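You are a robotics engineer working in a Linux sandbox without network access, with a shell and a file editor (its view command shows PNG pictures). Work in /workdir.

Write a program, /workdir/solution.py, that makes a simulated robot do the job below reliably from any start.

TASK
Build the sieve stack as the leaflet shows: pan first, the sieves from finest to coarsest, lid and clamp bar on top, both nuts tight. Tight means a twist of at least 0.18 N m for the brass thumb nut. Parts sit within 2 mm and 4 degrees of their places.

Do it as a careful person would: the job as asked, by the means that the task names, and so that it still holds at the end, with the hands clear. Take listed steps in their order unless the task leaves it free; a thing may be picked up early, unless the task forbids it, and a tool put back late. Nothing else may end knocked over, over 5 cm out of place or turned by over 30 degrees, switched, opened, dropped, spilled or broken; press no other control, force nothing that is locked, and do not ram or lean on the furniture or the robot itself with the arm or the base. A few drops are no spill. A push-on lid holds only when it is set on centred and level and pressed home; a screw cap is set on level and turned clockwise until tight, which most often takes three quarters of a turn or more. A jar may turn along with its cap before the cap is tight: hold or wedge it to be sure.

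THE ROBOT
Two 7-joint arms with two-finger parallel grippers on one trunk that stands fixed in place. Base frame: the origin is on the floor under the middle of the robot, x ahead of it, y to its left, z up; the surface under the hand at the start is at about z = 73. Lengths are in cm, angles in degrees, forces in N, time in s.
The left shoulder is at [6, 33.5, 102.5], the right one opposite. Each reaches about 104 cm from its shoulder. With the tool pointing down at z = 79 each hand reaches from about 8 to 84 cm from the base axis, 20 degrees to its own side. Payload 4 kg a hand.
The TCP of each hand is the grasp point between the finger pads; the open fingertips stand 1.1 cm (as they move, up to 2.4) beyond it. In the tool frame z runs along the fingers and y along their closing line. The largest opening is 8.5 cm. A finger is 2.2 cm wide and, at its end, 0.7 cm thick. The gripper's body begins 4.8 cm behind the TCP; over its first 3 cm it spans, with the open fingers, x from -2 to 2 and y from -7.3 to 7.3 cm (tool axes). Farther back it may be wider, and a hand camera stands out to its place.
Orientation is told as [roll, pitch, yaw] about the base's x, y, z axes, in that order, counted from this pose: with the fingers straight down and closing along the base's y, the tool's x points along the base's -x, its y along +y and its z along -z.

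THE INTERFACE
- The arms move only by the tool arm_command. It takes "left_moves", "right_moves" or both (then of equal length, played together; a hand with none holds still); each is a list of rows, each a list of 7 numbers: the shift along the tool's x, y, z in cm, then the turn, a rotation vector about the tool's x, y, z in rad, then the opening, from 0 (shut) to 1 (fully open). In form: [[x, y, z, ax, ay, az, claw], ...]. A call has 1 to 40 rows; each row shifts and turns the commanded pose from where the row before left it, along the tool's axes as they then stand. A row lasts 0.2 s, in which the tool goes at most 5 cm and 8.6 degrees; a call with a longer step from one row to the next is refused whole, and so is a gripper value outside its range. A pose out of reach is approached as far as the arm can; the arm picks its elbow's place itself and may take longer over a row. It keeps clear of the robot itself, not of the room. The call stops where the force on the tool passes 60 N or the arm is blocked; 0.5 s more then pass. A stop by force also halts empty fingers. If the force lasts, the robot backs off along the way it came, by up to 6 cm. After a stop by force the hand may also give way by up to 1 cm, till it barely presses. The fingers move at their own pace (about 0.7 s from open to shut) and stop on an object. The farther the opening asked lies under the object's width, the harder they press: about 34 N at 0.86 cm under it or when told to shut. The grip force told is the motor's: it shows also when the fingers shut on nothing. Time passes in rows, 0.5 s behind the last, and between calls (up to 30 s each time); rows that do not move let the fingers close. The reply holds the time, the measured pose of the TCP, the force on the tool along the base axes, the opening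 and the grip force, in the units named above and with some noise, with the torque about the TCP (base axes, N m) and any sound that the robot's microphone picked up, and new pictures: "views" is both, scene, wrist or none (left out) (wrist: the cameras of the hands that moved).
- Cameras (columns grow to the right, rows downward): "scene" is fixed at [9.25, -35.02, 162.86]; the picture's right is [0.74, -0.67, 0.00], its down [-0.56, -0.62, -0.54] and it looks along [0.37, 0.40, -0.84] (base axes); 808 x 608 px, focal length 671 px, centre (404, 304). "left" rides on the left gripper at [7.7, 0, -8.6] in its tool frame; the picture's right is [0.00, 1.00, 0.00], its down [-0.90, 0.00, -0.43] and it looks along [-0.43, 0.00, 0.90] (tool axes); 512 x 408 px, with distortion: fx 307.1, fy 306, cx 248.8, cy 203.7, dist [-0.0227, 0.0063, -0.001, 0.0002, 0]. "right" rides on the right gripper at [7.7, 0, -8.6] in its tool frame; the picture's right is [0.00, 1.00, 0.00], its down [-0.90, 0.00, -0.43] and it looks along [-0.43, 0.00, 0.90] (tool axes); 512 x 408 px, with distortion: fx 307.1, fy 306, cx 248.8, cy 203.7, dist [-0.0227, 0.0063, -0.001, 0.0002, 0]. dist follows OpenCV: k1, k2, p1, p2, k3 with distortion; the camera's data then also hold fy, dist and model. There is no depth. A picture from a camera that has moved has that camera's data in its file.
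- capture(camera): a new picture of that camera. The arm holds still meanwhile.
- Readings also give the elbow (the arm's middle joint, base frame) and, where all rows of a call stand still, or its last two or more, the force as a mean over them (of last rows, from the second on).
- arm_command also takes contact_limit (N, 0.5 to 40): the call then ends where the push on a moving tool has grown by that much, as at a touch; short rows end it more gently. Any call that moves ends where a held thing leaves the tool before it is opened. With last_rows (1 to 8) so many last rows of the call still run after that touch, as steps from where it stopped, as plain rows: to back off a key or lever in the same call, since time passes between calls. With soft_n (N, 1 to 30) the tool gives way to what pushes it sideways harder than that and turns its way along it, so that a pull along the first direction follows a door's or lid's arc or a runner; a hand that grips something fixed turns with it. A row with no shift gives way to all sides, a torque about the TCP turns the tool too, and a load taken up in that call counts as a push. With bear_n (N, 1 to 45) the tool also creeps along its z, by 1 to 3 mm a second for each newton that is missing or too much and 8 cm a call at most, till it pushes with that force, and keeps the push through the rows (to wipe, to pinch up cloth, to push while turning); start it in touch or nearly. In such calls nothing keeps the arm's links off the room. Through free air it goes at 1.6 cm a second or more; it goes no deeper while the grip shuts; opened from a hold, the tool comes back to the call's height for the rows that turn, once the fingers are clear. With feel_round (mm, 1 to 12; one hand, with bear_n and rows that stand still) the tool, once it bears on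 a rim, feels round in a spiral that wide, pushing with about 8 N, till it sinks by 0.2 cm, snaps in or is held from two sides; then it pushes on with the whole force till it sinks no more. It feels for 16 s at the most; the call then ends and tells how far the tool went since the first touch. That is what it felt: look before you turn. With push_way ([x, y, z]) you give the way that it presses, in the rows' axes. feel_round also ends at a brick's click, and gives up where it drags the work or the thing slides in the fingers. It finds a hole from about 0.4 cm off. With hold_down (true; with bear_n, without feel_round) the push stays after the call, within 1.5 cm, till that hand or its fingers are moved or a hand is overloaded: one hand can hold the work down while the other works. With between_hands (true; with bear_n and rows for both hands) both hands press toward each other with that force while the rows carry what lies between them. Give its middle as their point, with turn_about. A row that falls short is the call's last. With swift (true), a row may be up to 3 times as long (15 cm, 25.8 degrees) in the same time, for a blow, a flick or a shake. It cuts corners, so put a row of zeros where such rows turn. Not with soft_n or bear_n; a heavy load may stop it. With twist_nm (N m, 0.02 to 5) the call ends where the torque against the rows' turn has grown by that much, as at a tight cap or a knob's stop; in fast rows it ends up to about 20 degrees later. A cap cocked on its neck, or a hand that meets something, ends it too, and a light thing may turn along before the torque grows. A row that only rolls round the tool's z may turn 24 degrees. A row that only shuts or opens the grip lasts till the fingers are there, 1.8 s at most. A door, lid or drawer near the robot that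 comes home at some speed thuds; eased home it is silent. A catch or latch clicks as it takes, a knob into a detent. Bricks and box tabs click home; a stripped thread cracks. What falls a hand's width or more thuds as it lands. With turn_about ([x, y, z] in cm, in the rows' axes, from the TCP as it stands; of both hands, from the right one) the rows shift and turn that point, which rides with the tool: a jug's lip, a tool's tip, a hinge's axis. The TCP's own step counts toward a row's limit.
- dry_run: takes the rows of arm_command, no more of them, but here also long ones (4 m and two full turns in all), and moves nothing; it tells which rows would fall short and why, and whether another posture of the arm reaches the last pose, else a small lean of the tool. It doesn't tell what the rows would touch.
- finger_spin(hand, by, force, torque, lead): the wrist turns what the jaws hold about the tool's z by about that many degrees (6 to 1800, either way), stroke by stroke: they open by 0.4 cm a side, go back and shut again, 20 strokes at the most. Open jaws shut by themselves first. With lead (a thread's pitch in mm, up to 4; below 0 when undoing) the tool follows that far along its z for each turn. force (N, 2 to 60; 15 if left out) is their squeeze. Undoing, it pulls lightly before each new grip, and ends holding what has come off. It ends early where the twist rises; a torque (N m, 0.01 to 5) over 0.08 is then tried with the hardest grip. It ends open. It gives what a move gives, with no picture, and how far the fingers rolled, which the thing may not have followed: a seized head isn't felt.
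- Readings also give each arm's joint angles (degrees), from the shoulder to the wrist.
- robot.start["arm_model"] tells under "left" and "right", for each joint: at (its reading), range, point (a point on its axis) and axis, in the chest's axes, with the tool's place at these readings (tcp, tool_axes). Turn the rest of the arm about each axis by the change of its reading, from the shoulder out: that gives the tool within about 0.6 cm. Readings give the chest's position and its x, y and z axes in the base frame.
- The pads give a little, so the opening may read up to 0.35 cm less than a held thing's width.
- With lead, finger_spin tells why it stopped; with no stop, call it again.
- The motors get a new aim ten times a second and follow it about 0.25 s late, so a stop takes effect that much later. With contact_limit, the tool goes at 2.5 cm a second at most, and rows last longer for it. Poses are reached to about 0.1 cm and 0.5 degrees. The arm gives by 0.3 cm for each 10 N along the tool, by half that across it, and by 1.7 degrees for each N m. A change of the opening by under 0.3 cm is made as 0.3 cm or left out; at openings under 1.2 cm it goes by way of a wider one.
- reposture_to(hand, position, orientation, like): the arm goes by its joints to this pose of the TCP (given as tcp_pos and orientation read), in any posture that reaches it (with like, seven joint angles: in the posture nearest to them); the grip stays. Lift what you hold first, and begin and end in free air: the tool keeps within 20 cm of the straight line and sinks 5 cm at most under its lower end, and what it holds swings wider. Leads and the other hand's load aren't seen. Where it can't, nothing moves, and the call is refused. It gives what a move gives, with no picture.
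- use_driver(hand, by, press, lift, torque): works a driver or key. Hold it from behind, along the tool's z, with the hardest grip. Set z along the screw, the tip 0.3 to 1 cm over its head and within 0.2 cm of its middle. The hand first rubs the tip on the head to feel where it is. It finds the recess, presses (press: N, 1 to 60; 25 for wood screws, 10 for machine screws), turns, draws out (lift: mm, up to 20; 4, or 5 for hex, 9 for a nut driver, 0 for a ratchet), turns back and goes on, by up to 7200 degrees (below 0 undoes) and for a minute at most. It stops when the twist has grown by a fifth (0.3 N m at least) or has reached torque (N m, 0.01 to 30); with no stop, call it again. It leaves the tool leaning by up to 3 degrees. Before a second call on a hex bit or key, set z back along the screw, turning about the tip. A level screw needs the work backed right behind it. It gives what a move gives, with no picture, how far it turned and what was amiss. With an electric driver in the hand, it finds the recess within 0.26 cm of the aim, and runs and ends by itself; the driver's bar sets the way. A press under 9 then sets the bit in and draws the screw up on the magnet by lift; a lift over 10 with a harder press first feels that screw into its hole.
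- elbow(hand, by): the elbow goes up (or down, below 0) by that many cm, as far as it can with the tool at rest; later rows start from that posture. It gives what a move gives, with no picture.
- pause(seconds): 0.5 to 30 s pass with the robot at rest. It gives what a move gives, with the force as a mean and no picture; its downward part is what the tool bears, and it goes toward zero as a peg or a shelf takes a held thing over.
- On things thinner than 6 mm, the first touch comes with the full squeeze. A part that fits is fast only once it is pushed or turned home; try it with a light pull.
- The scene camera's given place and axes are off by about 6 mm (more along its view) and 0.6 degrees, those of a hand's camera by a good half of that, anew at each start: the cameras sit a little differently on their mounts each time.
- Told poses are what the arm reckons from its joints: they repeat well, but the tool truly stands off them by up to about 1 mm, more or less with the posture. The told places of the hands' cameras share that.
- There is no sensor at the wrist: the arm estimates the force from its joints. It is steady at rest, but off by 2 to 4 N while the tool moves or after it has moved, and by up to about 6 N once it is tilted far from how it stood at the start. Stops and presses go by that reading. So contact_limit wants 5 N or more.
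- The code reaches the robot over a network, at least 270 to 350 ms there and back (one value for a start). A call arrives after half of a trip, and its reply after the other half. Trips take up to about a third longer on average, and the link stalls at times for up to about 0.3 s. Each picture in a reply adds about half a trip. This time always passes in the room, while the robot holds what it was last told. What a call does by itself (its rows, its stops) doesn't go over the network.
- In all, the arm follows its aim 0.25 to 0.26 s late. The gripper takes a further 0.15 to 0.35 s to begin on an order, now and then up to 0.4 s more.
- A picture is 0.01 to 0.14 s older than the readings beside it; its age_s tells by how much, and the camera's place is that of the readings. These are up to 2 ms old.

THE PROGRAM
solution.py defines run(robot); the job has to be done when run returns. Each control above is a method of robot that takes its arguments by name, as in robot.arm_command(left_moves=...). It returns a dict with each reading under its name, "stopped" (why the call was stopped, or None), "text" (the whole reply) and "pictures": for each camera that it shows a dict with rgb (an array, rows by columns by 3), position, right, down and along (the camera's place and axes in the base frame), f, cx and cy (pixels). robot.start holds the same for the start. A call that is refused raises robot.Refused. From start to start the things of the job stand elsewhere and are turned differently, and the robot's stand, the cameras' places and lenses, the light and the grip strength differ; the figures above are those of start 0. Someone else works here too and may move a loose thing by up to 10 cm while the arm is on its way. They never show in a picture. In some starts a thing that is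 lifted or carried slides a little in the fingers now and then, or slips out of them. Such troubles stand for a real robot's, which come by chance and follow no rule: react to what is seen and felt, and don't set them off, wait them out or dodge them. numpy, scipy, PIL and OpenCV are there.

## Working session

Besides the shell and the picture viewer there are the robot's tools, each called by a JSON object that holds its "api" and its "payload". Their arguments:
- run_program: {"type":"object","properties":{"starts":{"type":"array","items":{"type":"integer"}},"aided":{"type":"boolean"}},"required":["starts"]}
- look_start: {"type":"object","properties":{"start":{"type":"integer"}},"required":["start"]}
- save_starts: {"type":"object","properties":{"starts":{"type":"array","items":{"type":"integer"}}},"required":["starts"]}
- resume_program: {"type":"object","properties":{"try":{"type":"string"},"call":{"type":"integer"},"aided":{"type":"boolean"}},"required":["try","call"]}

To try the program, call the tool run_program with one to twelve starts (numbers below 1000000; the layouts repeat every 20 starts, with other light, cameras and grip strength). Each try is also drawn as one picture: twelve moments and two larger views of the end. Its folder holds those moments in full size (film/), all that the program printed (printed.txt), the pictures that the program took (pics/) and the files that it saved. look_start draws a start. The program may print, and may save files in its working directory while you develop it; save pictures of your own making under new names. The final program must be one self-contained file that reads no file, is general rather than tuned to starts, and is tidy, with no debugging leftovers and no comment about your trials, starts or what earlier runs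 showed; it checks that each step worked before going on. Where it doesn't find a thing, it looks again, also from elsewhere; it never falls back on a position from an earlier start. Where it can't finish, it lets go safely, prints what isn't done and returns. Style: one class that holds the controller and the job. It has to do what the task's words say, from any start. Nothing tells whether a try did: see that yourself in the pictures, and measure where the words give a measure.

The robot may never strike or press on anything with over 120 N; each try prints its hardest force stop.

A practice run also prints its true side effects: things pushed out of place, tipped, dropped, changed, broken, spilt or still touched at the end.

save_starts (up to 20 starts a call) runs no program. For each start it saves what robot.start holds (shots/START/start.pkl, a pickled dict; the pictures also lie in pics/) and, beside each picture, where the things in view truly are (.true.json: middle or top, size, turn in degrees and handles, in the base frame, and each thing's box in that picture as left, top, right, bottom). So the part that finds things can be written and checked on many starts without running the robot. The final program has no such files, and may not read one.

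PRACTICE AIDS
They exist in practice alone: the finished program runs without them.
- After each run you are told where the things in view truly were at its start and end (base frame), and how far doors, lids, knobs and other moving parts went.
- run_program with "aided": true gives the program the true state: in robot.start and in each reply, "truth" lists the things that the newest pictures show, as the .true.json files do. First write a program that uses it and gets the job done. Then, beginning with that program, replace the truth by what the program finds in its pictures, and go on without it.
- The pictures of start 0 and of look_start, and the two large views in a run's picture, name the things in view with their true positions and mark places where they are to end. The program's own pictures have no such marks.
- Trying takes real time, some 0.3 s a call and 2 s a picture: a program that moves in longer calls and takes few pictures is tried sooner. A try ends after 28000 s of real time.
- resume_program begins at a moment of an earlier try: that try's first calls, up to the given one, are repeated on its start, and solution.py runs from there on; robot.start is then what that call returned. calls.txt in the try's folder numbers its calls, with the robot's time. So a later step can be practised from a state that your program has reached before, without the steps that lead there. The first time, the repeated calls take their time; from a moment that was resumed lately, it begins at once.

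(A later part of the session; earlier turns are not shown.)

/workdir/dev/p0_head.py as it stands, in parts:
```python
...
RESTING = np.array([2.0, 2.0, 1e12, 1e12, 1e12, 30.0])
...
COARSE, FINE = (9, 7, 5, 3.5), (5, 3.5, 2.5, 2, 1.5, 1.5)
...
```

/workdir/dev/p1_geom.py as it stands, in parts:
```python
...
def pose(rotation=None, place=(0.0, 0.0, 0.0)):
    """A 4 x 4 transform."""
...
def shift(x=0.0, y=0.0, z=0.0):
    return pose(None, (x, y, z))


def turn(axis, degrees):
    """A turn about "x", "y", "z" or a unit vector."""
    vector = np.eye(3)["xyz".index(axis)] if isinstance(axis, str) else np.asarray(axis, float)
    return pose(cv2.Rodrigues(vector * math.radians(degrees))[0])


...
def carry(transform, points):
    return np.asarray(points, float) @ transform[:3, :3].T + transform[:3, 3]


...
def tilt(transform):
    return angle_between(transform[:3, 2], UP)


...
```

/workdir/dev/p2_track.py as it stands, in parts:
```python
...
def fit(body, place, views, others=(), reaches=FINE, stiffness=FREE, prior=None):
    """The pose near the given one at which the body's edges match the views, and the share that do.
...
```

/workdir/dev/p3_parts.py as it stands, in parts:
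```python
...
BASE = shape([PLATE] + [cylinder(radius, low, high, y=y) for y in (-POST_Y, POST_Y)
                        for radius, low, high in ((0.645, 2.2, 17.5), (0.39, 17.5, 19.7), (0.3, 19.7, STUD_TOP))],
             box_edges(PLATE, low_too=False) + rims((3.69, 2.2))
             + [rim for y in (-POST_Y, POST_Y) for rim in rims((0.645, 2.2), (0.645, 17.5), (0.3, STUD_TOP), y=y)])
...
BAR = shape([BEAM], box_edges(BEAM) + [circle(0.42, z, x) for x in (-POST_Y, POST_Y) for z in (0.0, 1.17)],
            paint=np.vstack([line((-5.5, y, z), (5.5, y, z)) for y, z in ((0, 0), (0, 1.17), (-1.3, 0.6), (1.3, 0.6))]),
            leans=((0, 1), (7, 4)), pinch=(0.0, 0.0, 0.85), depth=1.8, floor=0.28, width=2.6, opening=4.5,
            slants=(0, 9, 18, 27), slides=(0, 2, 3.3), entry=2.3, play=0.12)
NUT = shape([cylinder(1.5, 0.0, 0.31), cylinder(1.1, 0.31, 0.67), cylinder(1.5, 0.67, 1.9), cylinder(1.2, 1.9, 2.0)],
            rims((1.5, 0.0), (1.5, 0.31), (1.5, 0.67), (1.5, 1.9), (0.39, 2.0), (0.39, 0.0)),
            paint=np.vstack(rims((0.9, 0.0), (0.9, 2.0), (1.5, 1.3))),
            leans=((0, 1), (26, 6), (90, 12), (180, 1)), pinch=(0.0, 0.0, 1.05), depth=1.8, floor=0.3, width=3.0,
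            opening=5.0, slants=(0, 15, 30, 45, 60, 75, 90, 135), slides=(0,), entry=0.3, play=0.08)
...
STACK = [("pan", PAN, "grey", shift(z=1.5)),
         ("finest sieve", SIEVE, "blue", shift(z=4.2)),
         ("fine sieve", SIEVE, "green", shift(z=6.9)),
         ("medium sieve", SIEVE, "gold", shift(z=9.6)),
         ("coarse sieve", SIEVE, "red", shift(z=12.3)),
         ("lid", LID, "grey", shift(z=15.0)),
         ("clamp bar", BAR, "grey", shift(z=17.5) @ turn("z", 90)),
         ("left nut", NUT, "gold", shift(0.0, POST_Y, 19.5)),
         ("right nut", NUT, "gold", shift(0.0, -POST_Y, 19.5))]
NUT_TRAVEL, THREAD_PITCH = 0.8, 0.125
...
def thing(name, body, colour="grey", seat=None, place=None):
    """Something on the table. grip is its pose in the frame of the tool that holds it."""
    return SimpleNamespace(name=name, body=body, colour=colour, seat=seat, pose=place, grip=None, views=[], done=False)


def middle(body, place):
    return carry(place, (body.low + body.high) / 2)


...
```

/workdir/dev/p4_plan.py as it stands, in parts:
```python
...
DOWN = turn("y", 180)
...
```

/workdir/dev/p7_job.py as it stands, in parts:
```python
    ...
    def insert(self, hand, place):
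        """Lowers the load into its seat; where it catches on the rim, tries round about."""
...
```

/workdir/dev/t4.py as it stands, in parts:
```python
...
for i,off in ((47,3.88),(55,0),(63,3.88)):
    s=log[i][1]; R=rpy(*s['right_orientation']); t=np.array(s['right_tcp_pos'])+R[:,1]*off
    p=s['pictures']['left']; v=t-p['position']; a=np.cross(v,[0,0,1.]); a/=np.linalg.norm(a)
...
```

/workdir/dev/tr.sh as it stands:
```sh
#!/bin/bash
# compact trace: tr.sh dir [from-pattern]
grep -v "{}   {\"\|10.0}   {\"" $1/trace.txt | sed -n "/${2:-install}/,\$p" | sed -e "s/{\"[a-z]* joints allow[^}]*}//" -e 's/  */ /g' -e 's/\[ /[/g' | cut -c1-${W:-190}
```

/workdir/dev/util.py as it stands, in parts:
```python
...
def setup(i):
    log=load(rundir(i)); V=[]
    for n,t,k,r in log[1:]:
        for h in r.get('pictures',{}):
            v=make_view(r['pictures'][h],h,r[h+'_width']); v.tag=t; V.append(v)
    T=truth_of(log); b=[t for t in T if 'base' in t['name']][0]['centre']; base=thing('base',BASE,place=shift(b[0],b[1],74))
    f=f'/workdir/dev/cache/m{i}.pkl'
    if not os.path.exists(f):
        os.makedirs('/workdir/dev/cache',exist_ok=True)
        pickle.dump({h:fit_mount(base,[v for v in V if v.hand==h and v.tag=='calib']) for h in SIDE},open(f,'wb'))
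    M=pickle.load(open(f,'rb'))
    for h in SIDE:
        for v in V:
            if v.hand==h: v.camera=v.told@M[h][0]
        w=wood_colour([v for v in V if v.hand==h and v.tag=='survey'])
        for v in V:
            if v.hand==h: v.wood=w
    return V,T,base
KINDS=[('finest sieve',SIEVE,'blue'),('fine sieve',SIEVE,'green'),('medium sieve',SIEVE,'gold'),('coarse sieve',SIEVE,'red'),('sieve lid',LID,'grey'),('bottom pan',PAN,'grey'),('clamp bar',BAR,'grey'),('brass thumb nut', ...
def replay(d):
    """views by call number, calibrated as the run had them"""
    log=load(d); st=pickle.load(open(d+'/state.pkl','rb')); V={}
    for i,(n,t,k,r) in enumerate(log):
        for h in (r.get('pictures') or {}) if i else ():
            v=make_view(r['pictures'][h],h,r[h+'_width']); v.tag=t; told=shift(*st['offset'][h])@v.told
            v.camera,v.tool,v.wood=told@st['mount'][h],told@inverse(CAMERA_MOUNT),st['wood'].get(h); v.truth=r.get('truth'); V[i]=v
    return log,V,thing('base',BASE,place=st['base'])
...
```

View /workdir/view/a.png

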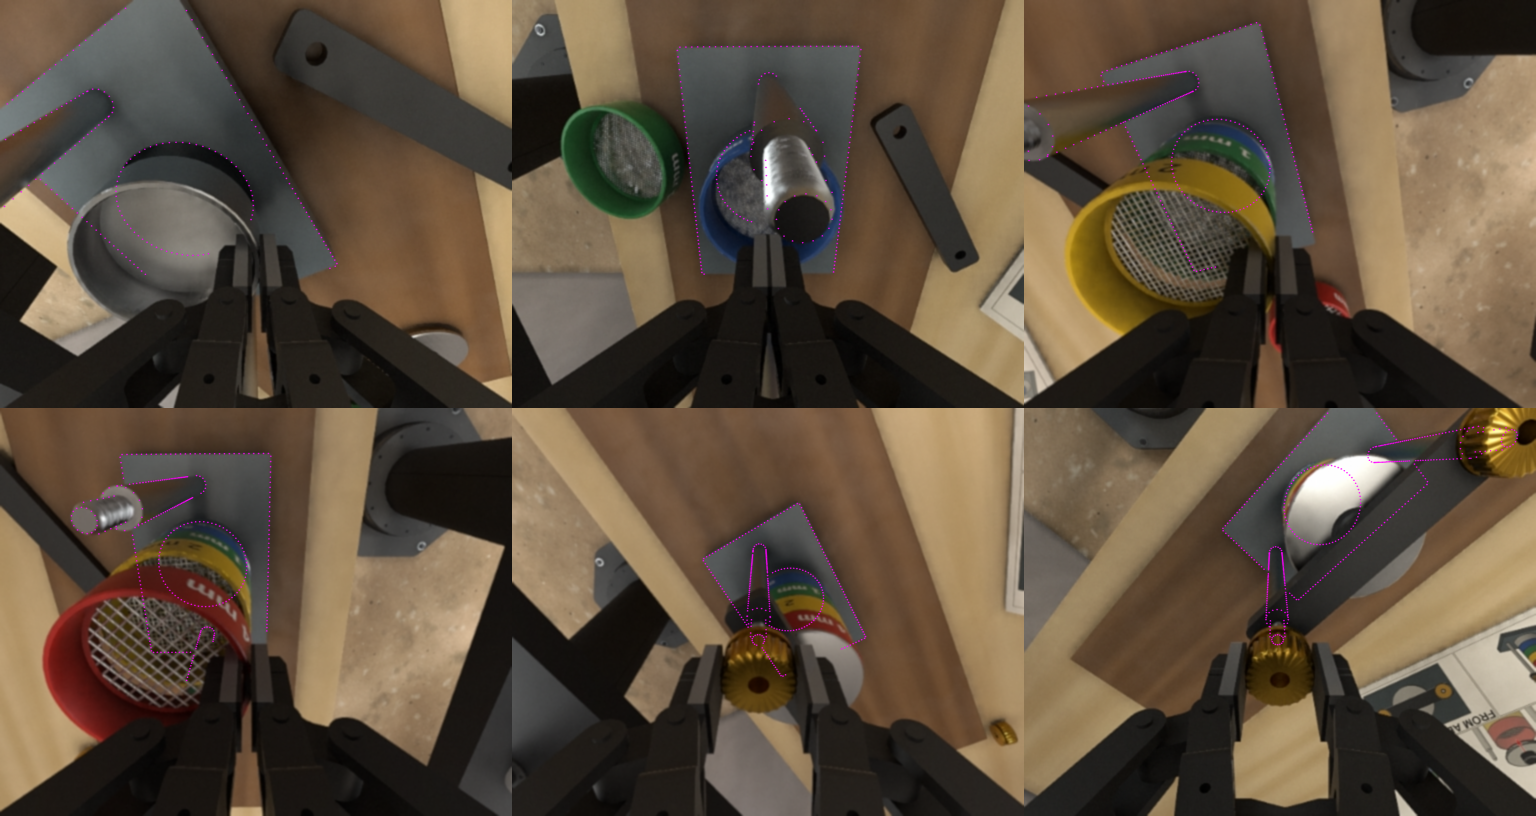

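```bash
cd /workdir && W=170 dev/tr.sh runs/012_start0 "install fine s" | head -12; python3 - <<'E'
import sys; sys.path.insert(0,'/workdir/dev')
from util import *
log,V,base=replay('runs/012_start0')
n,t,k,r=log[92]; print(r['text'][:900].replace('\n',' | ')); T=V[90].tool
h='right' if 'right_moves' in k else 'left'
for j,row in enumerate(k[h+'_moves']):
    T=T@pose(Rotation.from_rotvec(row[3:6]).as_matrix(),row[:3])
    if j%2==0: print(j,(T[:3,3]-base.pose[:3,3]).round(1),end=' ')
r=log[238][3]; T=pose(Rotation.from_euler('xyz',r['right_orientation'],degrees=True).as_matrix(),r['right_tcp_pos'])@DOWN; print('\nwrist',carry(T,[0,0,-31]).round(1),r['right_elbow'])
E
grep -h "check_grip False" runs/012_*/trace.txt | cut -c1-150; grep -h check_grip runs/012_*/trace.txt | awk '{split($7,a,"/"); if (a[2]-a[1]>0.06) print}' | cut -c1-200
```

```text
 82 164 install fine sieve
 82 164 pick_up fine sieve
 82 164 plan right slant 0 lean 0 direct True
 86 174 track True first 0.67 last 0.55 at [-4.06 -34.44 1.7 ] tilt 0.0 | true [-4.1 -34.5 1.7] tilt 0 err [0.04 0.06 -0. ]
 88 178 track True first 0.56 last 0.55 at [-4.06 -34.46 1.7 ] tilt 0.0 | true [-4.1 -34.5 1.7] tilt 0 err [0.04 0.04 -0. ]
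 90 181 check_grip True w0.39 sc 0.52/0.52 grip [0.1 -3.74 4.24] lean 0.5 at [-4.08 -34.55 5.72] tilt 0.5 | true [-4.2 -34.5 5.7] tilt 0 err [0.12 -0.05 0.02]
 92 181 > arm_command {} STOP stopped in row 29 (right hand): the held thing left the tool; the commanded pose is now the measured one {'stopped in row 29 (right hand)': 
 92 189 travel FAILED to [52.25 4.01 87.34]
 92 189 check_grip False w0.00 sc 0.00/0.00 grip [0.1 -3.74 4.24] lean 0.5 at [-3.95 -0.03 10.83] tilt 0.1 | true [-10.1 1.3 1.5] tilt 14 err [6.15 -1.33 9.33]
 92 189 bring FAILED
 94 193 search fine sieve
 98 199 find fine sieve True 0.64 at [-10.16 1.31 1.44] tilt 13.6 | true [-10.1 1.3 1.5] tilt 14 err [-0.06 0.01 -0.06]
time_s: 188.7 | left_tcp_pos: [42.01, 38.05, 99.92] | left_orientation: [-0.1, 0.0, 89.9] | left_force: [0.8, 1.1, -0.4] | left_wrist_torque: [-0.31, 0.04, 0.11] | left_width: 3.0 | left_grip_force: 0.1 | left_joint angles: [-29.5, 12.2, -25.7, 103.2, 5.8, 65.8, 92.0] | left_elbow: [13.23, 37.79, 143.69] | right_tcp_pos: [48.18, 3.97, 87.39] | right_orientation: [0.0, -0.4, -90.2] | right_force: [0.6, -3.1, -2.3] | right_wrist_torque: [0.39, -0.02, 0.08] | right_width: 0.0 | right_grip_force: 27.4 | right_joint angles: [19.3, 50.8, -44.8, 74.6, 36.0, 69.1, 23.6] | right_elbow: [36.8, -23.0, 129.4] | right joints allow a turn about the tool's z of: [260.0, -170.0] | chest position: [0.01, 0.01, 102.47] | chest axes: [[1.0, 0.0, 0.0], [0.0, 1.0, 0.0], [0.0, 0.0, 1.0]] | stopped in row 29 (right hand): the held thing left the tool; the commanded pose is now the measured one
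0 [ -7.4 -36.4  12.3] 2 [ -7.4 -36.4  20.3] 4 [ -7.2 -34.5  20.3] 6 [ -6.9 -30.6  20.3] 8 [ -6.5 -26.8  20.3] 10 [ -6.2 -23.   20.3] 12 [ -5.9 -19.2  20.3] 14 [ -5.6 -15.4  20.3] 16 [ -5.2 -11.6  20.3] 18 [-4.9 -7.7 20.3] 20 [-4.6 -3.9 20.3] 22 [-4.3 -0.1 20.3] 24 [-4.3 -0.1 16.9] 26 [-4.3 -0.1 13.4] 28 [ 3.7 -0.1 13.4] 
wrist [ 67.6 -48.3  95.3] [40.8, -55.51, 110.01]
  92   189    check_grip False w0.00 sc 0.00/0.00 grip [ 0.1  -3.74  4.24] lean 0.5 at [-3.95 -0.03 10.83] tilt 0.1 | true [-10.1   1.3   1.5] tilt 14
 150   303      check_grip False w0.00 sc 0.00/0.00 grip [1.19 0.   3.88] lean 27.0 at [15.47 -2.27  4.48] tilt 15.1 | true [15.7 -1.9  0.4] tilt 15 e
 189   382    check_grip False w0.00 sc 0.00/0.00 grip [-0.11 -0.01  2.8 ] lean 0.7 at [ 1.32 25.62 12.26] tilt 0.3 | true [ 2.9 28.4  1. ] tilt 0 err
  62   124    check_grip True w0.39 sc 0.36/0.67 grip [ 0.35 -3.75  4.28] lean 2.6 at [-0.02 -0.04  5.27] tilt 6.0 | true [-0.1 -0.1  5.2] tilt 6 err [0.08 0.06 0.07]
 154   316    check_grip True w2.77 sc 0.51/0.62 grip [ 0.17 -0.    3.58] lean 0.3 at [ 0.13  0.11 18.57] tilt 0.2 | true [ 0.   0.1 18.5] tilt 0 err [0.13 0.01 0.07]
  96   201    check_grip True w0.36 sc 0.20/0.54 grip [ 0.07 -3.74  5.14] lean 0.3 at [-0.06  0.01  9.79] tilt 0.1 | true [-0.1  0.   9.8] tilt 1 err [ 0.04  0.01 -0.01]
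 213   628      check_grip True w3.00 sc 0.41/0.48 grip [-0.65 -0.    2.9 ] lean 29.6 at [  2.39 -23.51   3.13] tilt 14.7 | true [  2.2 -23.6   3. ] tilt 14 err [0.19 0.09 0.13]
 215   631      check_grip True w3.00 sc 0.47/0.59 grip [-0.55 -0.    2.73] lean 30.0 at [  2.55 -23.54   1.64] tilt 15.5 | true [  2.4 -23.6   1.3] tilt 15 err [0.15 0.06 0.34]
 132   276      check_grip True w2.75 sc 0.54/0.62 grip [ 0.13 -0.    3.55] lean 0.1 at [ 0.17  0.12 16.25] tilt 0.2 | true [ 0.   0.1 16.2] tilt 0 err [0.17 0.02 0.05]
```

```bash
cd /workdir
cat > dev/t14.py <<'E'
from util import *
KEY={'pan':'bottom pan','lid':'sieve lid','left nut':'brass thumb nut','right nut':'brass thumb nut'}
R={}
for d in sys.argv[1:]:
    log,V,base=replay(d); names=[s[0] for s in STACK]
    for i,v in V.items():
        if not(v.tag and v.tag[0]=='travel' and v.tag[1]) or np.linalg.norm(v.tool[:2,3]-base.pose[:2,3])>9: continue
        k=names.index(v.tag[1]); tb=[t for t in v.truth if 'base' in t['name']]; tp=[t for t in v.truth if t['name']==KEY.get(names[k],names[k])]
        if not tb or not tp: continue
        tp=min(tp,key=lambda t:np.linalg.norm(v.tool[:3,3]-t['centre'])); c=np.array(tp['centre'])
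        if np.linalg.norm(c-v.tool[:3,3])>7: continue
        body=STACK[k][1]; held=thing('h',body,place=shift(*c)@(turn('z',90) if body is BAR else np.eye(4))@shift(*-middle(body,np.eye(4))))
        B=shift(*tb[0]['centre'][:2],74)@turn('z',tb[0]['yaw']+90)
        oth=[thing('s',b,place=B@s) for n,b,cc,s in STACK[:k]]+[held]
        hp,_=fit(body,held.pose,[v],(),FINE,RESTING) if tilt(held.pose)<3 else (held.pose,0)
        p,sc=fit(BASE,base.pose,[v],oth,COARSE+FINE,RESTING)
        seat=STACK[k][3]; loc=(p@seat)[:2,3]; nom=(base.pose@seat)[:2,3]; tr=(B@seat)[:2,3]; m=middle(body,hp)[:2]
        R.setdefault('nut' if body is NUT else 'bar' if body is BAR else 'ring',[]).append([*(loc-nom),*((loc-m)-(tr-c[:2])),*((nom-m)-(tr-c[:2])),np.degrees(math.atan2(p[1,0],p[0,0]))-tb[0]['yaw']-90,sc])
for k,r in R.items():
    r=np.array(r); print(k,len(r),'rms loc-nom, err local, err nominal, yaw',np.sqrt((r**2).mean(0))[:7].round(3),'minscore',r[:,7].min().round(2))
    if k!='ring': print(r.round(2))
E
python3 dev/t14.py runs/012_start*
```

```text
ring 26 rms loc-nom, err local, err nominal, yaw [0.02  0.025 0.059 0.074 0.069 0.074 0.195] minscore 0.58
bar 4 rms loc-nom, err local, err nominal, yaw [0.019 0.027 0.031 0.083 0.037 0.091 0.082] minscore 0.6
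[[-0.03  0.03 -0.03 -0.01 -0.01 -0.04  0.04  0.72]
 [-0.02 -0.01  0.02 -0.15  0.04 -0.14  0.08  0.69]
 [ 0.02  0.04 -0.03 -0.07 -0.05 -0.11  0.13  0.6 ]
 [ 0.    0.02 -0.03  0.   -0.04 -0.02 -0.01  0.7 ]]
nut 10 rms loc-nom, err local, err nominal, yaw [0.077 0.112 0.76  0.319 0.74  0.265 5.231] minscore 0.15
[[-0.01  0.03  0.02  0.08  0.03  0.05 -0.08  0.59]
 [ 0.01  0.07  0.07  0.03  0.06 -0.05  0.37  0.69]
 [-0.01 -0.02 -0.    0.    0.01  0.02 -0.06  0.67]
 [ 0.11  0.06  0.03 -0.06 -0.08 -0.12  0.45  0.65]
 [-0.02  0.01  0.04  0.04  0.06  0.03  0.26  0.56]
 [-0.01  0.02  0.02 -0.04  0.03 -0.06 -0.08  0.64]
 [-0.21  0.19 -1.41 -0.25 -1.2  -0.44 -9.37  0.17]
 [ 0.02 -0.19 -1.15 -0.52 -1.18 -0.33 -8.24  0.15]
 [ 0.02 -0.13 -1.11 -0.55 -1.13 -0.41 -7.82  0.15]
 [ 0.06 -0.16 -1.1  -0.61 -1.16 -0.45 -7.51  0.17]]
```

```bash
cd /workdir && ls dev && wc -l dev/p*.py && cat dev/p0*.py dev/p1*.py dev/p2*.py
```

```text
base.py
build.sh
cache
e1.py
e2.py
e3.py
e4.py
e5.py
e6.py
e7.py
ed.py
err8.pkl
fake.py
geo.py
harness.py
p0_head.py
p1_geom.py
p2_track.py
p3_parts.py
p4_plan.py
p5_grasp.py
p6_arm.py
p7_job.py
p9_run.py
t1.py
t10.py
t11.py
t12.py
t13.py
t14.py
t2.py
t3.py
t4.py
t5.py
t6.py
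t7.py
t8.py
t9.py
tr.sh
util.py
   24 dev/p0_head.py
  197 dev/p1_geom.py
  150 dev/p2_track.py
  237 dev/p3_parts.py
  144 dev/p4_plan.py
   86 dev/p5_grasp.py
  160 dev/p6_arm.py
  353 dev/p7_job.py
    2 dev/p9_run.py
 1353 total
import functools
import itertools
import math
from types import SimpleNamespace

import cv2
import numpy as np
from scipy.spatial import cKDTree
from scipy.spatial.transform import Rotation

UP = np.array([0.0, 0.0, 1.0])
CAMERA_MOUNT = np.array([[0.0, -0.90259, -0.43050, 7.7],
                         [1.0, 0.0, 0.0, 0.0],
                         [0.0, -0.43050, 0.90259, -8.6],
                         [0.0, 0.0, 0.0, 1.0]])
FREE = np.array([2.0, 2.0, 2.0, 30.0, 30.0, 30.0])
LEVEL = np.array([2.0, 2.0, 2.0, 1e12, 1e12, 30.0])
RESTING = np.array([2.0, 2.0, 1e12, 1e12, 1e12, 30.0])
HELD = np.array([60.0, 1e4, 150.0, 1e6, 4000.0, 1e6])
SLID = np.array([5.0, 1e4, 5.0, 1e6, 30.0, 1e6])
COARSE, FINE = (9, 7, 5, 3.5), (5, 3.5, 2.5, 2, 1.5, 1.5)
TABLE_Z = 73.0


# ---------------------------------------------------------------- poses

def pose(rotation=None, place=(0.0, 0.0, 0.0)):
    """A 4 x 4 transform."""
    result = np.eye(4)
    if rotation is not None:
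        result[:3, :3] = rotation
    result[:3, 3] = place
    return result


def shift(x=0.0, y=0.0, z=0.0):
    return pose(None, (x, y, z))


def turn(axis, degrees):
    """A turn about "x", "y", "z" or a unit vector."""
    vector = np.eye(3)["xyz".index(axis)] if isinstance(axis, str) else np.asarray(axis, float)
    return pose(cv2.Rodrigues(vector * math.radians(degrees))[0])


def inverse(transform):
    rotation = transform[:3, :3].T
    return pose(rotation, -rotation @ transform[:3, 3])


def carry(transform, points):
    return np.asarray(points, float) @ transform[:3, :3].T + transform[:3, 3]


def unit(vectors):
    vectors = np.asarray(vectors, float)
    return vectors / np.maximum(np.linalg.norm(vectors, axis=-1, keepdims=True), 1e-9)


def rotation_vector(rotation):
    return Rotation.from_matrix(rotation[:3, :3]).as_rotvec()


def angle_between(a, b):
    return math.degrees(math.acos(np.clip(unit(a) @ unit(b), -1.0, 1.0)))


def tilt(transform):
    return angle_between(transform[:3, 2], UP)


def align(source, target):
    """The shortest turn that takes one direction to another."""
    axis = np.cross(source, target)
    if np.linalg.norm(axis) < 1e-9:
        axis = np.cross(source, np.eye(3)[np.argmin(np.abs(source))])
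    return turn(unit(axis), angle_between(source, target))


def nudge(transform, step):
    """The transform shifted by step[:3] and turned by step[3:] about its own origin."""
    return pose(cv2.Rodrigues(np.asarray(step[3:], float))[0] @ transform[:3, :3],
                transform[:3, 3] + step[:3])


# ---------------------------------------------------------------- shapes

def cylinder(radius, low, high, x=0.0, y=0.0, bore=0.0):
    """An upright cylinder, or with a bore a tube."""
    return SimpleNamespace(radius=radius, bore=bore, low=np.array([x - radius, y - radius, low]),
                           high=np.array([x + radius, y + radius, high]))


def box(xs, ys, zs):
    low, high = np.sort([xs, ys, zs]).T
    return SimpleNamespace(radius=0.0, bore=0.0, low=low, high=high)


def circle(radius, z, x=0.0, y=0.0):
    """Points and tangents along a level circle."""
    angles = np.linspace(0, 2 * np.pi, int(np.clip(2 * np.pi * radius / 0.3, 16, 72)), endpoint=False)
    cos, sin, zero = np.cos(angles), np.sin(angles), np.zeros_like(angles)
    return np.c_[x + radius * cos, y + radius * sin, z + zero, -sin, cos, zero]


def line(start, end):
    """Points and tangents along a straight edge."""
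    start, end = np.asarray(start, float), np.asarray(end, float)
    count = max(2, int(np.linalg.norm(end - start) / 0.35))
    parts = (np.arange(count)[:, None] + 0.5) / count
    return np.c_[start + parts * (end - start), np.tile(unit(end - start), (count, 1))]


def rims(*profile, y=0.0):
    """Circles round an upright axis, each given as (radius, height)."""
    return [circle(radius, z, 0.0, y) for radius, z in profile]


def box_edges(solid, low_too=True):
    corners = np.array(list(itertools.product(*zip(solid.low, solid.high))))
    return [line(a, b) for a, b in itertools.combinations(corners, 2)
            if np.count_nonzero(a != b) == 1 and (low_too or min(a[2], b[2]) > solid.low[2])]


def skin(solids, spacing=1.4):
    """Points spread over the surfaces of the solids."""
    clouds = []
    for solid in solids:
        steps = [np.linspace(low, high, math.ceil((high - low) / spacing) + 1)
                 for low, high in zip(solid.low, solid.high)]
        if solid.radius:
            x, y = (solid.low[:2] + solid.high[:2]) / 2
            clouds += [circle(solid.radius, z, x, y)[::3, :3] for z in steps[2]]
        else:
            grid = np.array(list(itertools.product(*steps)))
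            clouds.append(grid[((grid == solid.low) | (grid == solid.high)).any(1)])
    return np.vstack(clouds)


def shape(solids, edges=(np.zeros((0, 6)),), **traits):
    """A rigid body: its solids, the edges that pictures show of it, its bounds and whether it is round."""
    low, high = np.min([solid.low for solid in solids], axis=0), np.max([solid.high for solid in solids], axis=0)
    return SimpleNamespace(solids=solids, edges=np.vstack(edges), low=low, high=high,
                           round=all(solid.radius for solid in solids), **traits)


def outline(body, eye):
    """The body's edges, with the sides of its cylinders as seen from a point in its frame."""
    edges = [body.edges]
    for solid in body.solids:
        middle = (solid.low[:2] + solid.high[:2]) / 2
        distance = np.linalg.norm(eye[:2] - middle)
        if solid.radius and distance > 1.2 * solid.radius and solid.high[2] - solid.low[2] > 1.0:
            toward, cos = (eye[:2] - middle) / distance, solid.radius / distance
            across = np.array([-toward[1], toward[0]]) * math.sqrt(1 - cos * cos)
            for side in (across, -across):
                x, y = middle + solid.radius * (cos * toward + side)
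                edges.append(line((x, y, solid.low[2]), (x, y, solid.high[2])))
    return np.vstack(edges)


def hidden(solids, eye, points, margin):
    """Which points the solids, grown by the margin, hide from the eye."""
    rays = eye - points
    rays[np.abs(rays) < 1e-9] = 1e-9
    result = np.zeros(len(points), bool)
    for solid in solids:
        near, far = (solid.low - margin - points) / rays, (solid.high + margin - points) / rays
        enter, leave = np.minimum(near, far).max(1), np.maximum(near, far).min(1)
        if solid.radius:
            offset = points[:, :2] - (solid.low[:2] + solid.high[:2]) / 2
            square = (rays[:, :2] ** 2).sum(1)
            closest = -(offset * rays[:, :2]).sum(1) / square
            half = closest ** 2 - ((offset ** 2).sum(1) - (solid.radius + margin) ** 2) / square
            root = np.where(half > 0, np.sqrt(np.abs(half)), -1.0)
            enter, leave = np.maximum(enter, closest - root), np.minimum(leave, closest + root)
        enter, leave = np.maximum(enter, 0.0), np.minimum(leave, 1.0)
        blocked = enter < leave
        if solid.bore:
            widest = np.maximum(*(((offset + end[:, None] * rays[:, :2]) ** 2).sum(1) for end in (enter, leave)))
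            blocked &= widest > (solid.bore - margin) ** 2
        result |= blocked
    return result


def gap_to(solids, points):
    """Each point's distance from the nearest solid; below zero inside one."""
    result = np.full(points.shape[:-1], np.inf)
    for solid in solids:
        offset = points - (solid.low + solid.high) / 2
        beyond = np.abs(offset) - (solid.high - solid.low) / 2
        if solid.radius:
            radius = np.hypot(offset[..., 0], offset[..., 1])
            radial = np.maximum(radius - solid.radius, solid.bore - radius if solid.bore else -np.inf)
            beyond = np.stack([radial, beyond[..., 2]], -1)
        outside = np.sqrt((np.maximum(beyond, 0.0) ** 2).sum(-1))
        result = np.minimum(result, outside + np.minimum(beyond.max(-1), 0.0))
    return result


def fingertip(width):
    """How far the fingertips stand beyond the TCP at an opening."""
    return math.sqrt(5.75 ** 2 - (width / 2 - 0.55) ** 2) - 3.3


def finger_solids(width):
    """The fingers and their links in the tool's frame."""
    tip, half = fingertip(width), width / 2
    solids = []
    for side in (1, -1):
        def span(inner, outer):
            return side * inner, side * outer
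        solids += [box((-1.1, 1.1), span(half, half + 0.7), (tip - 3.75, tip)),
                   box((-0.9, 0.9), span(half + 0.6, half + 1.35), (tip - 3.75, tip - 0.5)),
                   box((-1.4, 1.4), span(half, half + 1.8), (tip - 4.3, tip - 3.7)),
                   box((-1.6, 1.6), span(half, half + 3.2), (tip - 5.2, tip - 4.3)),
                   box((-2.0, 2.0), span(0.3 + half / 2, 4.4 + 0.75 * half), (tip - 6.8, tip - 5.2)),
                   box((-2.0, 2.0), span(0.0, 6.4 + 0.28 * half), (-9.4, tip - 6.8))]
    return solids + [box((-2.0, 2.0), (-3.0, 3.0), (-10.0, -4.8))]


# ---------------------------------------------------------------- fitting shapes to pictures

def make_view(picture, hand=None, width=0.0):
    """A picture with its camera; told is the camera's pose as the robot gives it."""
    axes = np.array([picture["right"], picture["down"], picture["along"]], float).T
    told = pose(Rotation.from_matrix(axes).as_matrix(), picture["position"])
    image = cv2.GaussianBlur(np.asarray(picture["rgb"], np.float32), (0, 0), 0.6)
    return SimpleNamespace(
        image=image, hand=hand, told=told, camera=told, fingers=finger_solids(width) if hand else [],
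        tool=told @ inverse(CAMERA_MOUNT), dist=np.asarray(picture.get("dist", np.zeros(5)), float),
        focal=np.array([picture["f"], picture.get("fy", picture["f"])], float),
        centre=np.array([picture["cx"], picture["cy"]], float))


def project(view, points):
    """Pixels and depths of points of the base frame."""
    local = carry(inverse(view.camera), points)
    depth = np.maximum(local[..., 2], 1e-3)
    x, y = np.clip(local[..., 0] / depth, -3, 3), np.clip(local[..., 1] / depth, -3, 3)
    k1, k2, p1, p2, k3 = view.dist
    r = x * x + y * y
    gain = 1 + r * (k1 + r * (k2 + r * k3))
    bent = np.stack([x * gain + 2 * p1 * x * y + p2 * (r + 2 * x * x),
                     y * gain + 2 * p2 * x * y + p1 * (r + 2 * y * y)], -1)
    return bent * view.focal + view.centre, local[..., 2]


def in_sight(view, points, others=(), margin=0.25):
    """Which points lie in the picture, hidden neither by the fingers nor by the other things."""
    pixels, depth = project(view, points)
    height, width = view.image.shape[:2]
    seen = (depth > 2) & (pixels > 3).all(1) & (pixels < (width - 4, height - 4)).all(1)
    for solids, place, grown in [(view.fingers, view.tool, margin)] + [(o.body.solids, o.pose, 0.1) for o in others]:
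        back = inverse(place)
        seen[seen] = ~hidden(solids, carry(back, view.camera[:3, 3]), carry(back, points[seen]), grown)
    return seen


def sample(image, pixels):
    """Colours at an array of pixels of any shape."""
    flat = pixels.reshape(len(pixels), -1, 2).astype(np.float32)
    colours = cv2.remap(image, flat, None, cv2.INTER_LINEAR, borderMode=cv2.BORDER_REPLICATE)
    return colours.reshape(pixels.shape[:-1] + image.shape[2:])


def visible_edges(view, body, place, others):
    """The edges of the body that the view shows, in the body's frame."""
    eye = carry(inverse(place), view.camera[:3, 3])
    edges = outline(body, eye)
    edges = edges[~hidden(body.solids, eye, edges[:, :3], -0.02)]
    edges = edges[in_sight(view, carry(place, edges[:, :3]), others)]
    if len(edges) < 2:
        return edges[:0]
    points, tangents = carry(place, edges[:, :3]), edges[:, 3:] @ place[:3, :3].T
    pixels = project(view, points)[0]
    along = project(view, points + 0.01 * tangents)[0] - pixels
    across = unit(along)[:, ::-1] * (1, -1)
    pairs = cKDTree(pixels).query_pairs(3.0, output_type="ndarray")
    apart = np.abs(((pixels[pairs[:, 0]] - pixels[pairs[:, 1]]) * across[pairs[:, 0]]).sum(1))
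    separate = np.linalg.norm(points[pairs[:, 0]] - points[pairs[:, 1]], axis=1) > 0.6
    keep = np.linalg.norm(along, axis=1) > 0.002 * view.focal[0] / np.linalg.norm(points - view.camera[:3, 3], axis=1)
    keep[pairs[separate & (apart > 0.4) & (apart < 1.8)].ravel()] = False
    return edges[keep]


def match_edges(view, points, tangents, reach):
    """For each edge point: the offset in pixels to the picture's edge, that edge's strength from
    0 to 1, and how many pixels the point goes that way for each cm along the base's axes."""
    pixels, depth = project(view, points)
    along = unit(project(view, points + 0.01 * tangents)[0] - pixels)
    across = along[:, ::-1] * (1, -1)
    steps = np.arange(-math.ceil(2 * reach) - 2, math.ceil(2 * reach) + 3) / 2
    grid = (pixels[:, None, None] + steps[:, None, None] * across[:, None, None]
            + np.array([-1.5, 0.0, 1.5])[:, None] * along[:, None, None])
    profile = sample(view.image, grid).mean(2)
    slope = np.linalg.norm(profile[:, 2:] - profile[:, :-2], axis=2)
    before, at, after = slope[:, :-2], slope[:, 1:-1], slope[:, 2:]
    contrast = at / (profile[:, 2:-2].mean(2) + 40.0)
    strength = np.where((at >= before) & (at > after), contrast ** 2 / (contrast ** 2 + 0.06 ** 2), 0.0)
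    best = np.argmax(strength * contrast ** 0.3 * np.exp(-1.5 * (steps[2:-2] / reach) ** 2), axis=1)
    pick = np.arange(len(points)), best
    bend = np.minimum(before[pick] - 2 * at[pick] + after[pick], -1e-6)
    offset = steps[2:-2][best] + 0.25 * np.clip((before[pick] - after[pick]) / bend, -1, 1)
    slant = (across * (pixels - view.centre)).sum(1)
    gradient = np.c_[across * view.focal, -slant] / depth[:, None] @ view.camera[:3, :3].T
    return offset, strength[pick], gradient


def edge_equations(view, edges, place, reach):
    """Weighted rows that ask for the step of the pose which lays the edges on the picture's."""
    points = carry(place, edges[:, :3])
    offset, strength, gradient = match_edges(view, points, edges[:, 3:] @ place[:3, :3].T, reach)
    rows = np.c_[gradient, np.cross(points - place[:3, 3], gradient)]
    return rows, offset, strength


def robust_solve(rows, offset, strength, scale, stiffness, pull=0.0):
    """Least squares that discounts offsets well over the scale; stiffness holds each unknown to pull."""
    step = np.zeros(rows.shape[1])
    for _ in range(3):
        weights = strength / (1 + ((offset - rows @ step) / scale) ** 2)
        step = np.linalg.solve(rows.T @ (rows * weights[:, None]) + np.diag(stiffness),
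                               rows.T @ (weights * offset) + stiffness * pull)
    return step


def fit(body, place, views, others=(), reaches=FINE, stiffness=FREE, prior=None):
    """The pose near the given one at which the body's edges match the views, and the share that do.
    The stiffness holds the pose to the prior along the prior's axes; without one it damps along the base's."""
    axes = np.eye(6) if prior is None else np.kron(np.eye(2), prior[:3, :3])
    for index, reach in enumerate(reaches):
        if index % 2 == 0:
            shown = [(view, visible_edges(view, body, place, others)) for view in views]
            shown = [(view, edges) for view, edges in shown if len(edges) >= 8]
        if not shown:
            return place, 0.0
        parts = [edge_equations(view, edges, place, reach) for view, edges in shown]
        rows, offset, strength = (np.concatenate(column) for column in zip(*parts))
        anchor = place if prior is None else prior
        pull = np.r_[anchor[:3, 3] - place[:3, 3], rotation_vector(anchor[:3, :3] @ place[:3, :3].T)]
        step = axes @ robust_solve(rows @ axes, offset, strength, 0.35 * reach, stiffness, pull @ axes)
        moved = nudge(place, step)
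        place = pose((align(place[:3, 2], moved[:3, 2]) @ place)[:3, :3], moved[:3, 3]) if body.round else moved
    matched = strength * np.exp(-((offset - rows @ step) / 0.9) ** 2)
    return place, float(matched.sum() / (len(matched) + 10))


def fit_mount(base, views):
    """The error of a hand camera's mount and the base's pose, from views of the base."""
    error, place = np.eye(4), base.pose
    stiffness = np.r_[LEVEL, [4.0] * 3, [1e4] * 3]
    for reach in (9, 7, 5, 4, 3, 2.5, 2, 1.5, 1.5):
        parts = []
        for view in views:
            view.camera = view.told @ error
            edges = visible_edges(view, base.body, place, ())
            if len(edges) >= 8:
                rows, offset, strength = edge_equations(view, edges, place, reach)
                about_camera = rows[:, 3:] + np.cross(place[:3, 3] - view.camera[:3, 3], rows[:, :3])
                axes = view.told[:3, :3]
                parts.append((np.c_[rows, -rows[:, :3] @ axes, -about_camera @ axes], offset, strength))
        if not parts:
            return np.eye(4), base.pose, 0.0
        rows, offset, strength = (np.concatenate(column) for column in zip(*parts))
        pull = np.r_[np.zeros(6), -error[:3, 3], -rotation_vector(error)]
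        step = robust_solve(rows, offset, strength, 0.35 * reach, stiffness, pull)
        place, error = nudge(place, step[:6]), nudge(error, step[6:])
    return error, place, float(np.mean(strength * np.exp(-((offset - rows @ step) / 0.9) ** 2)))
```

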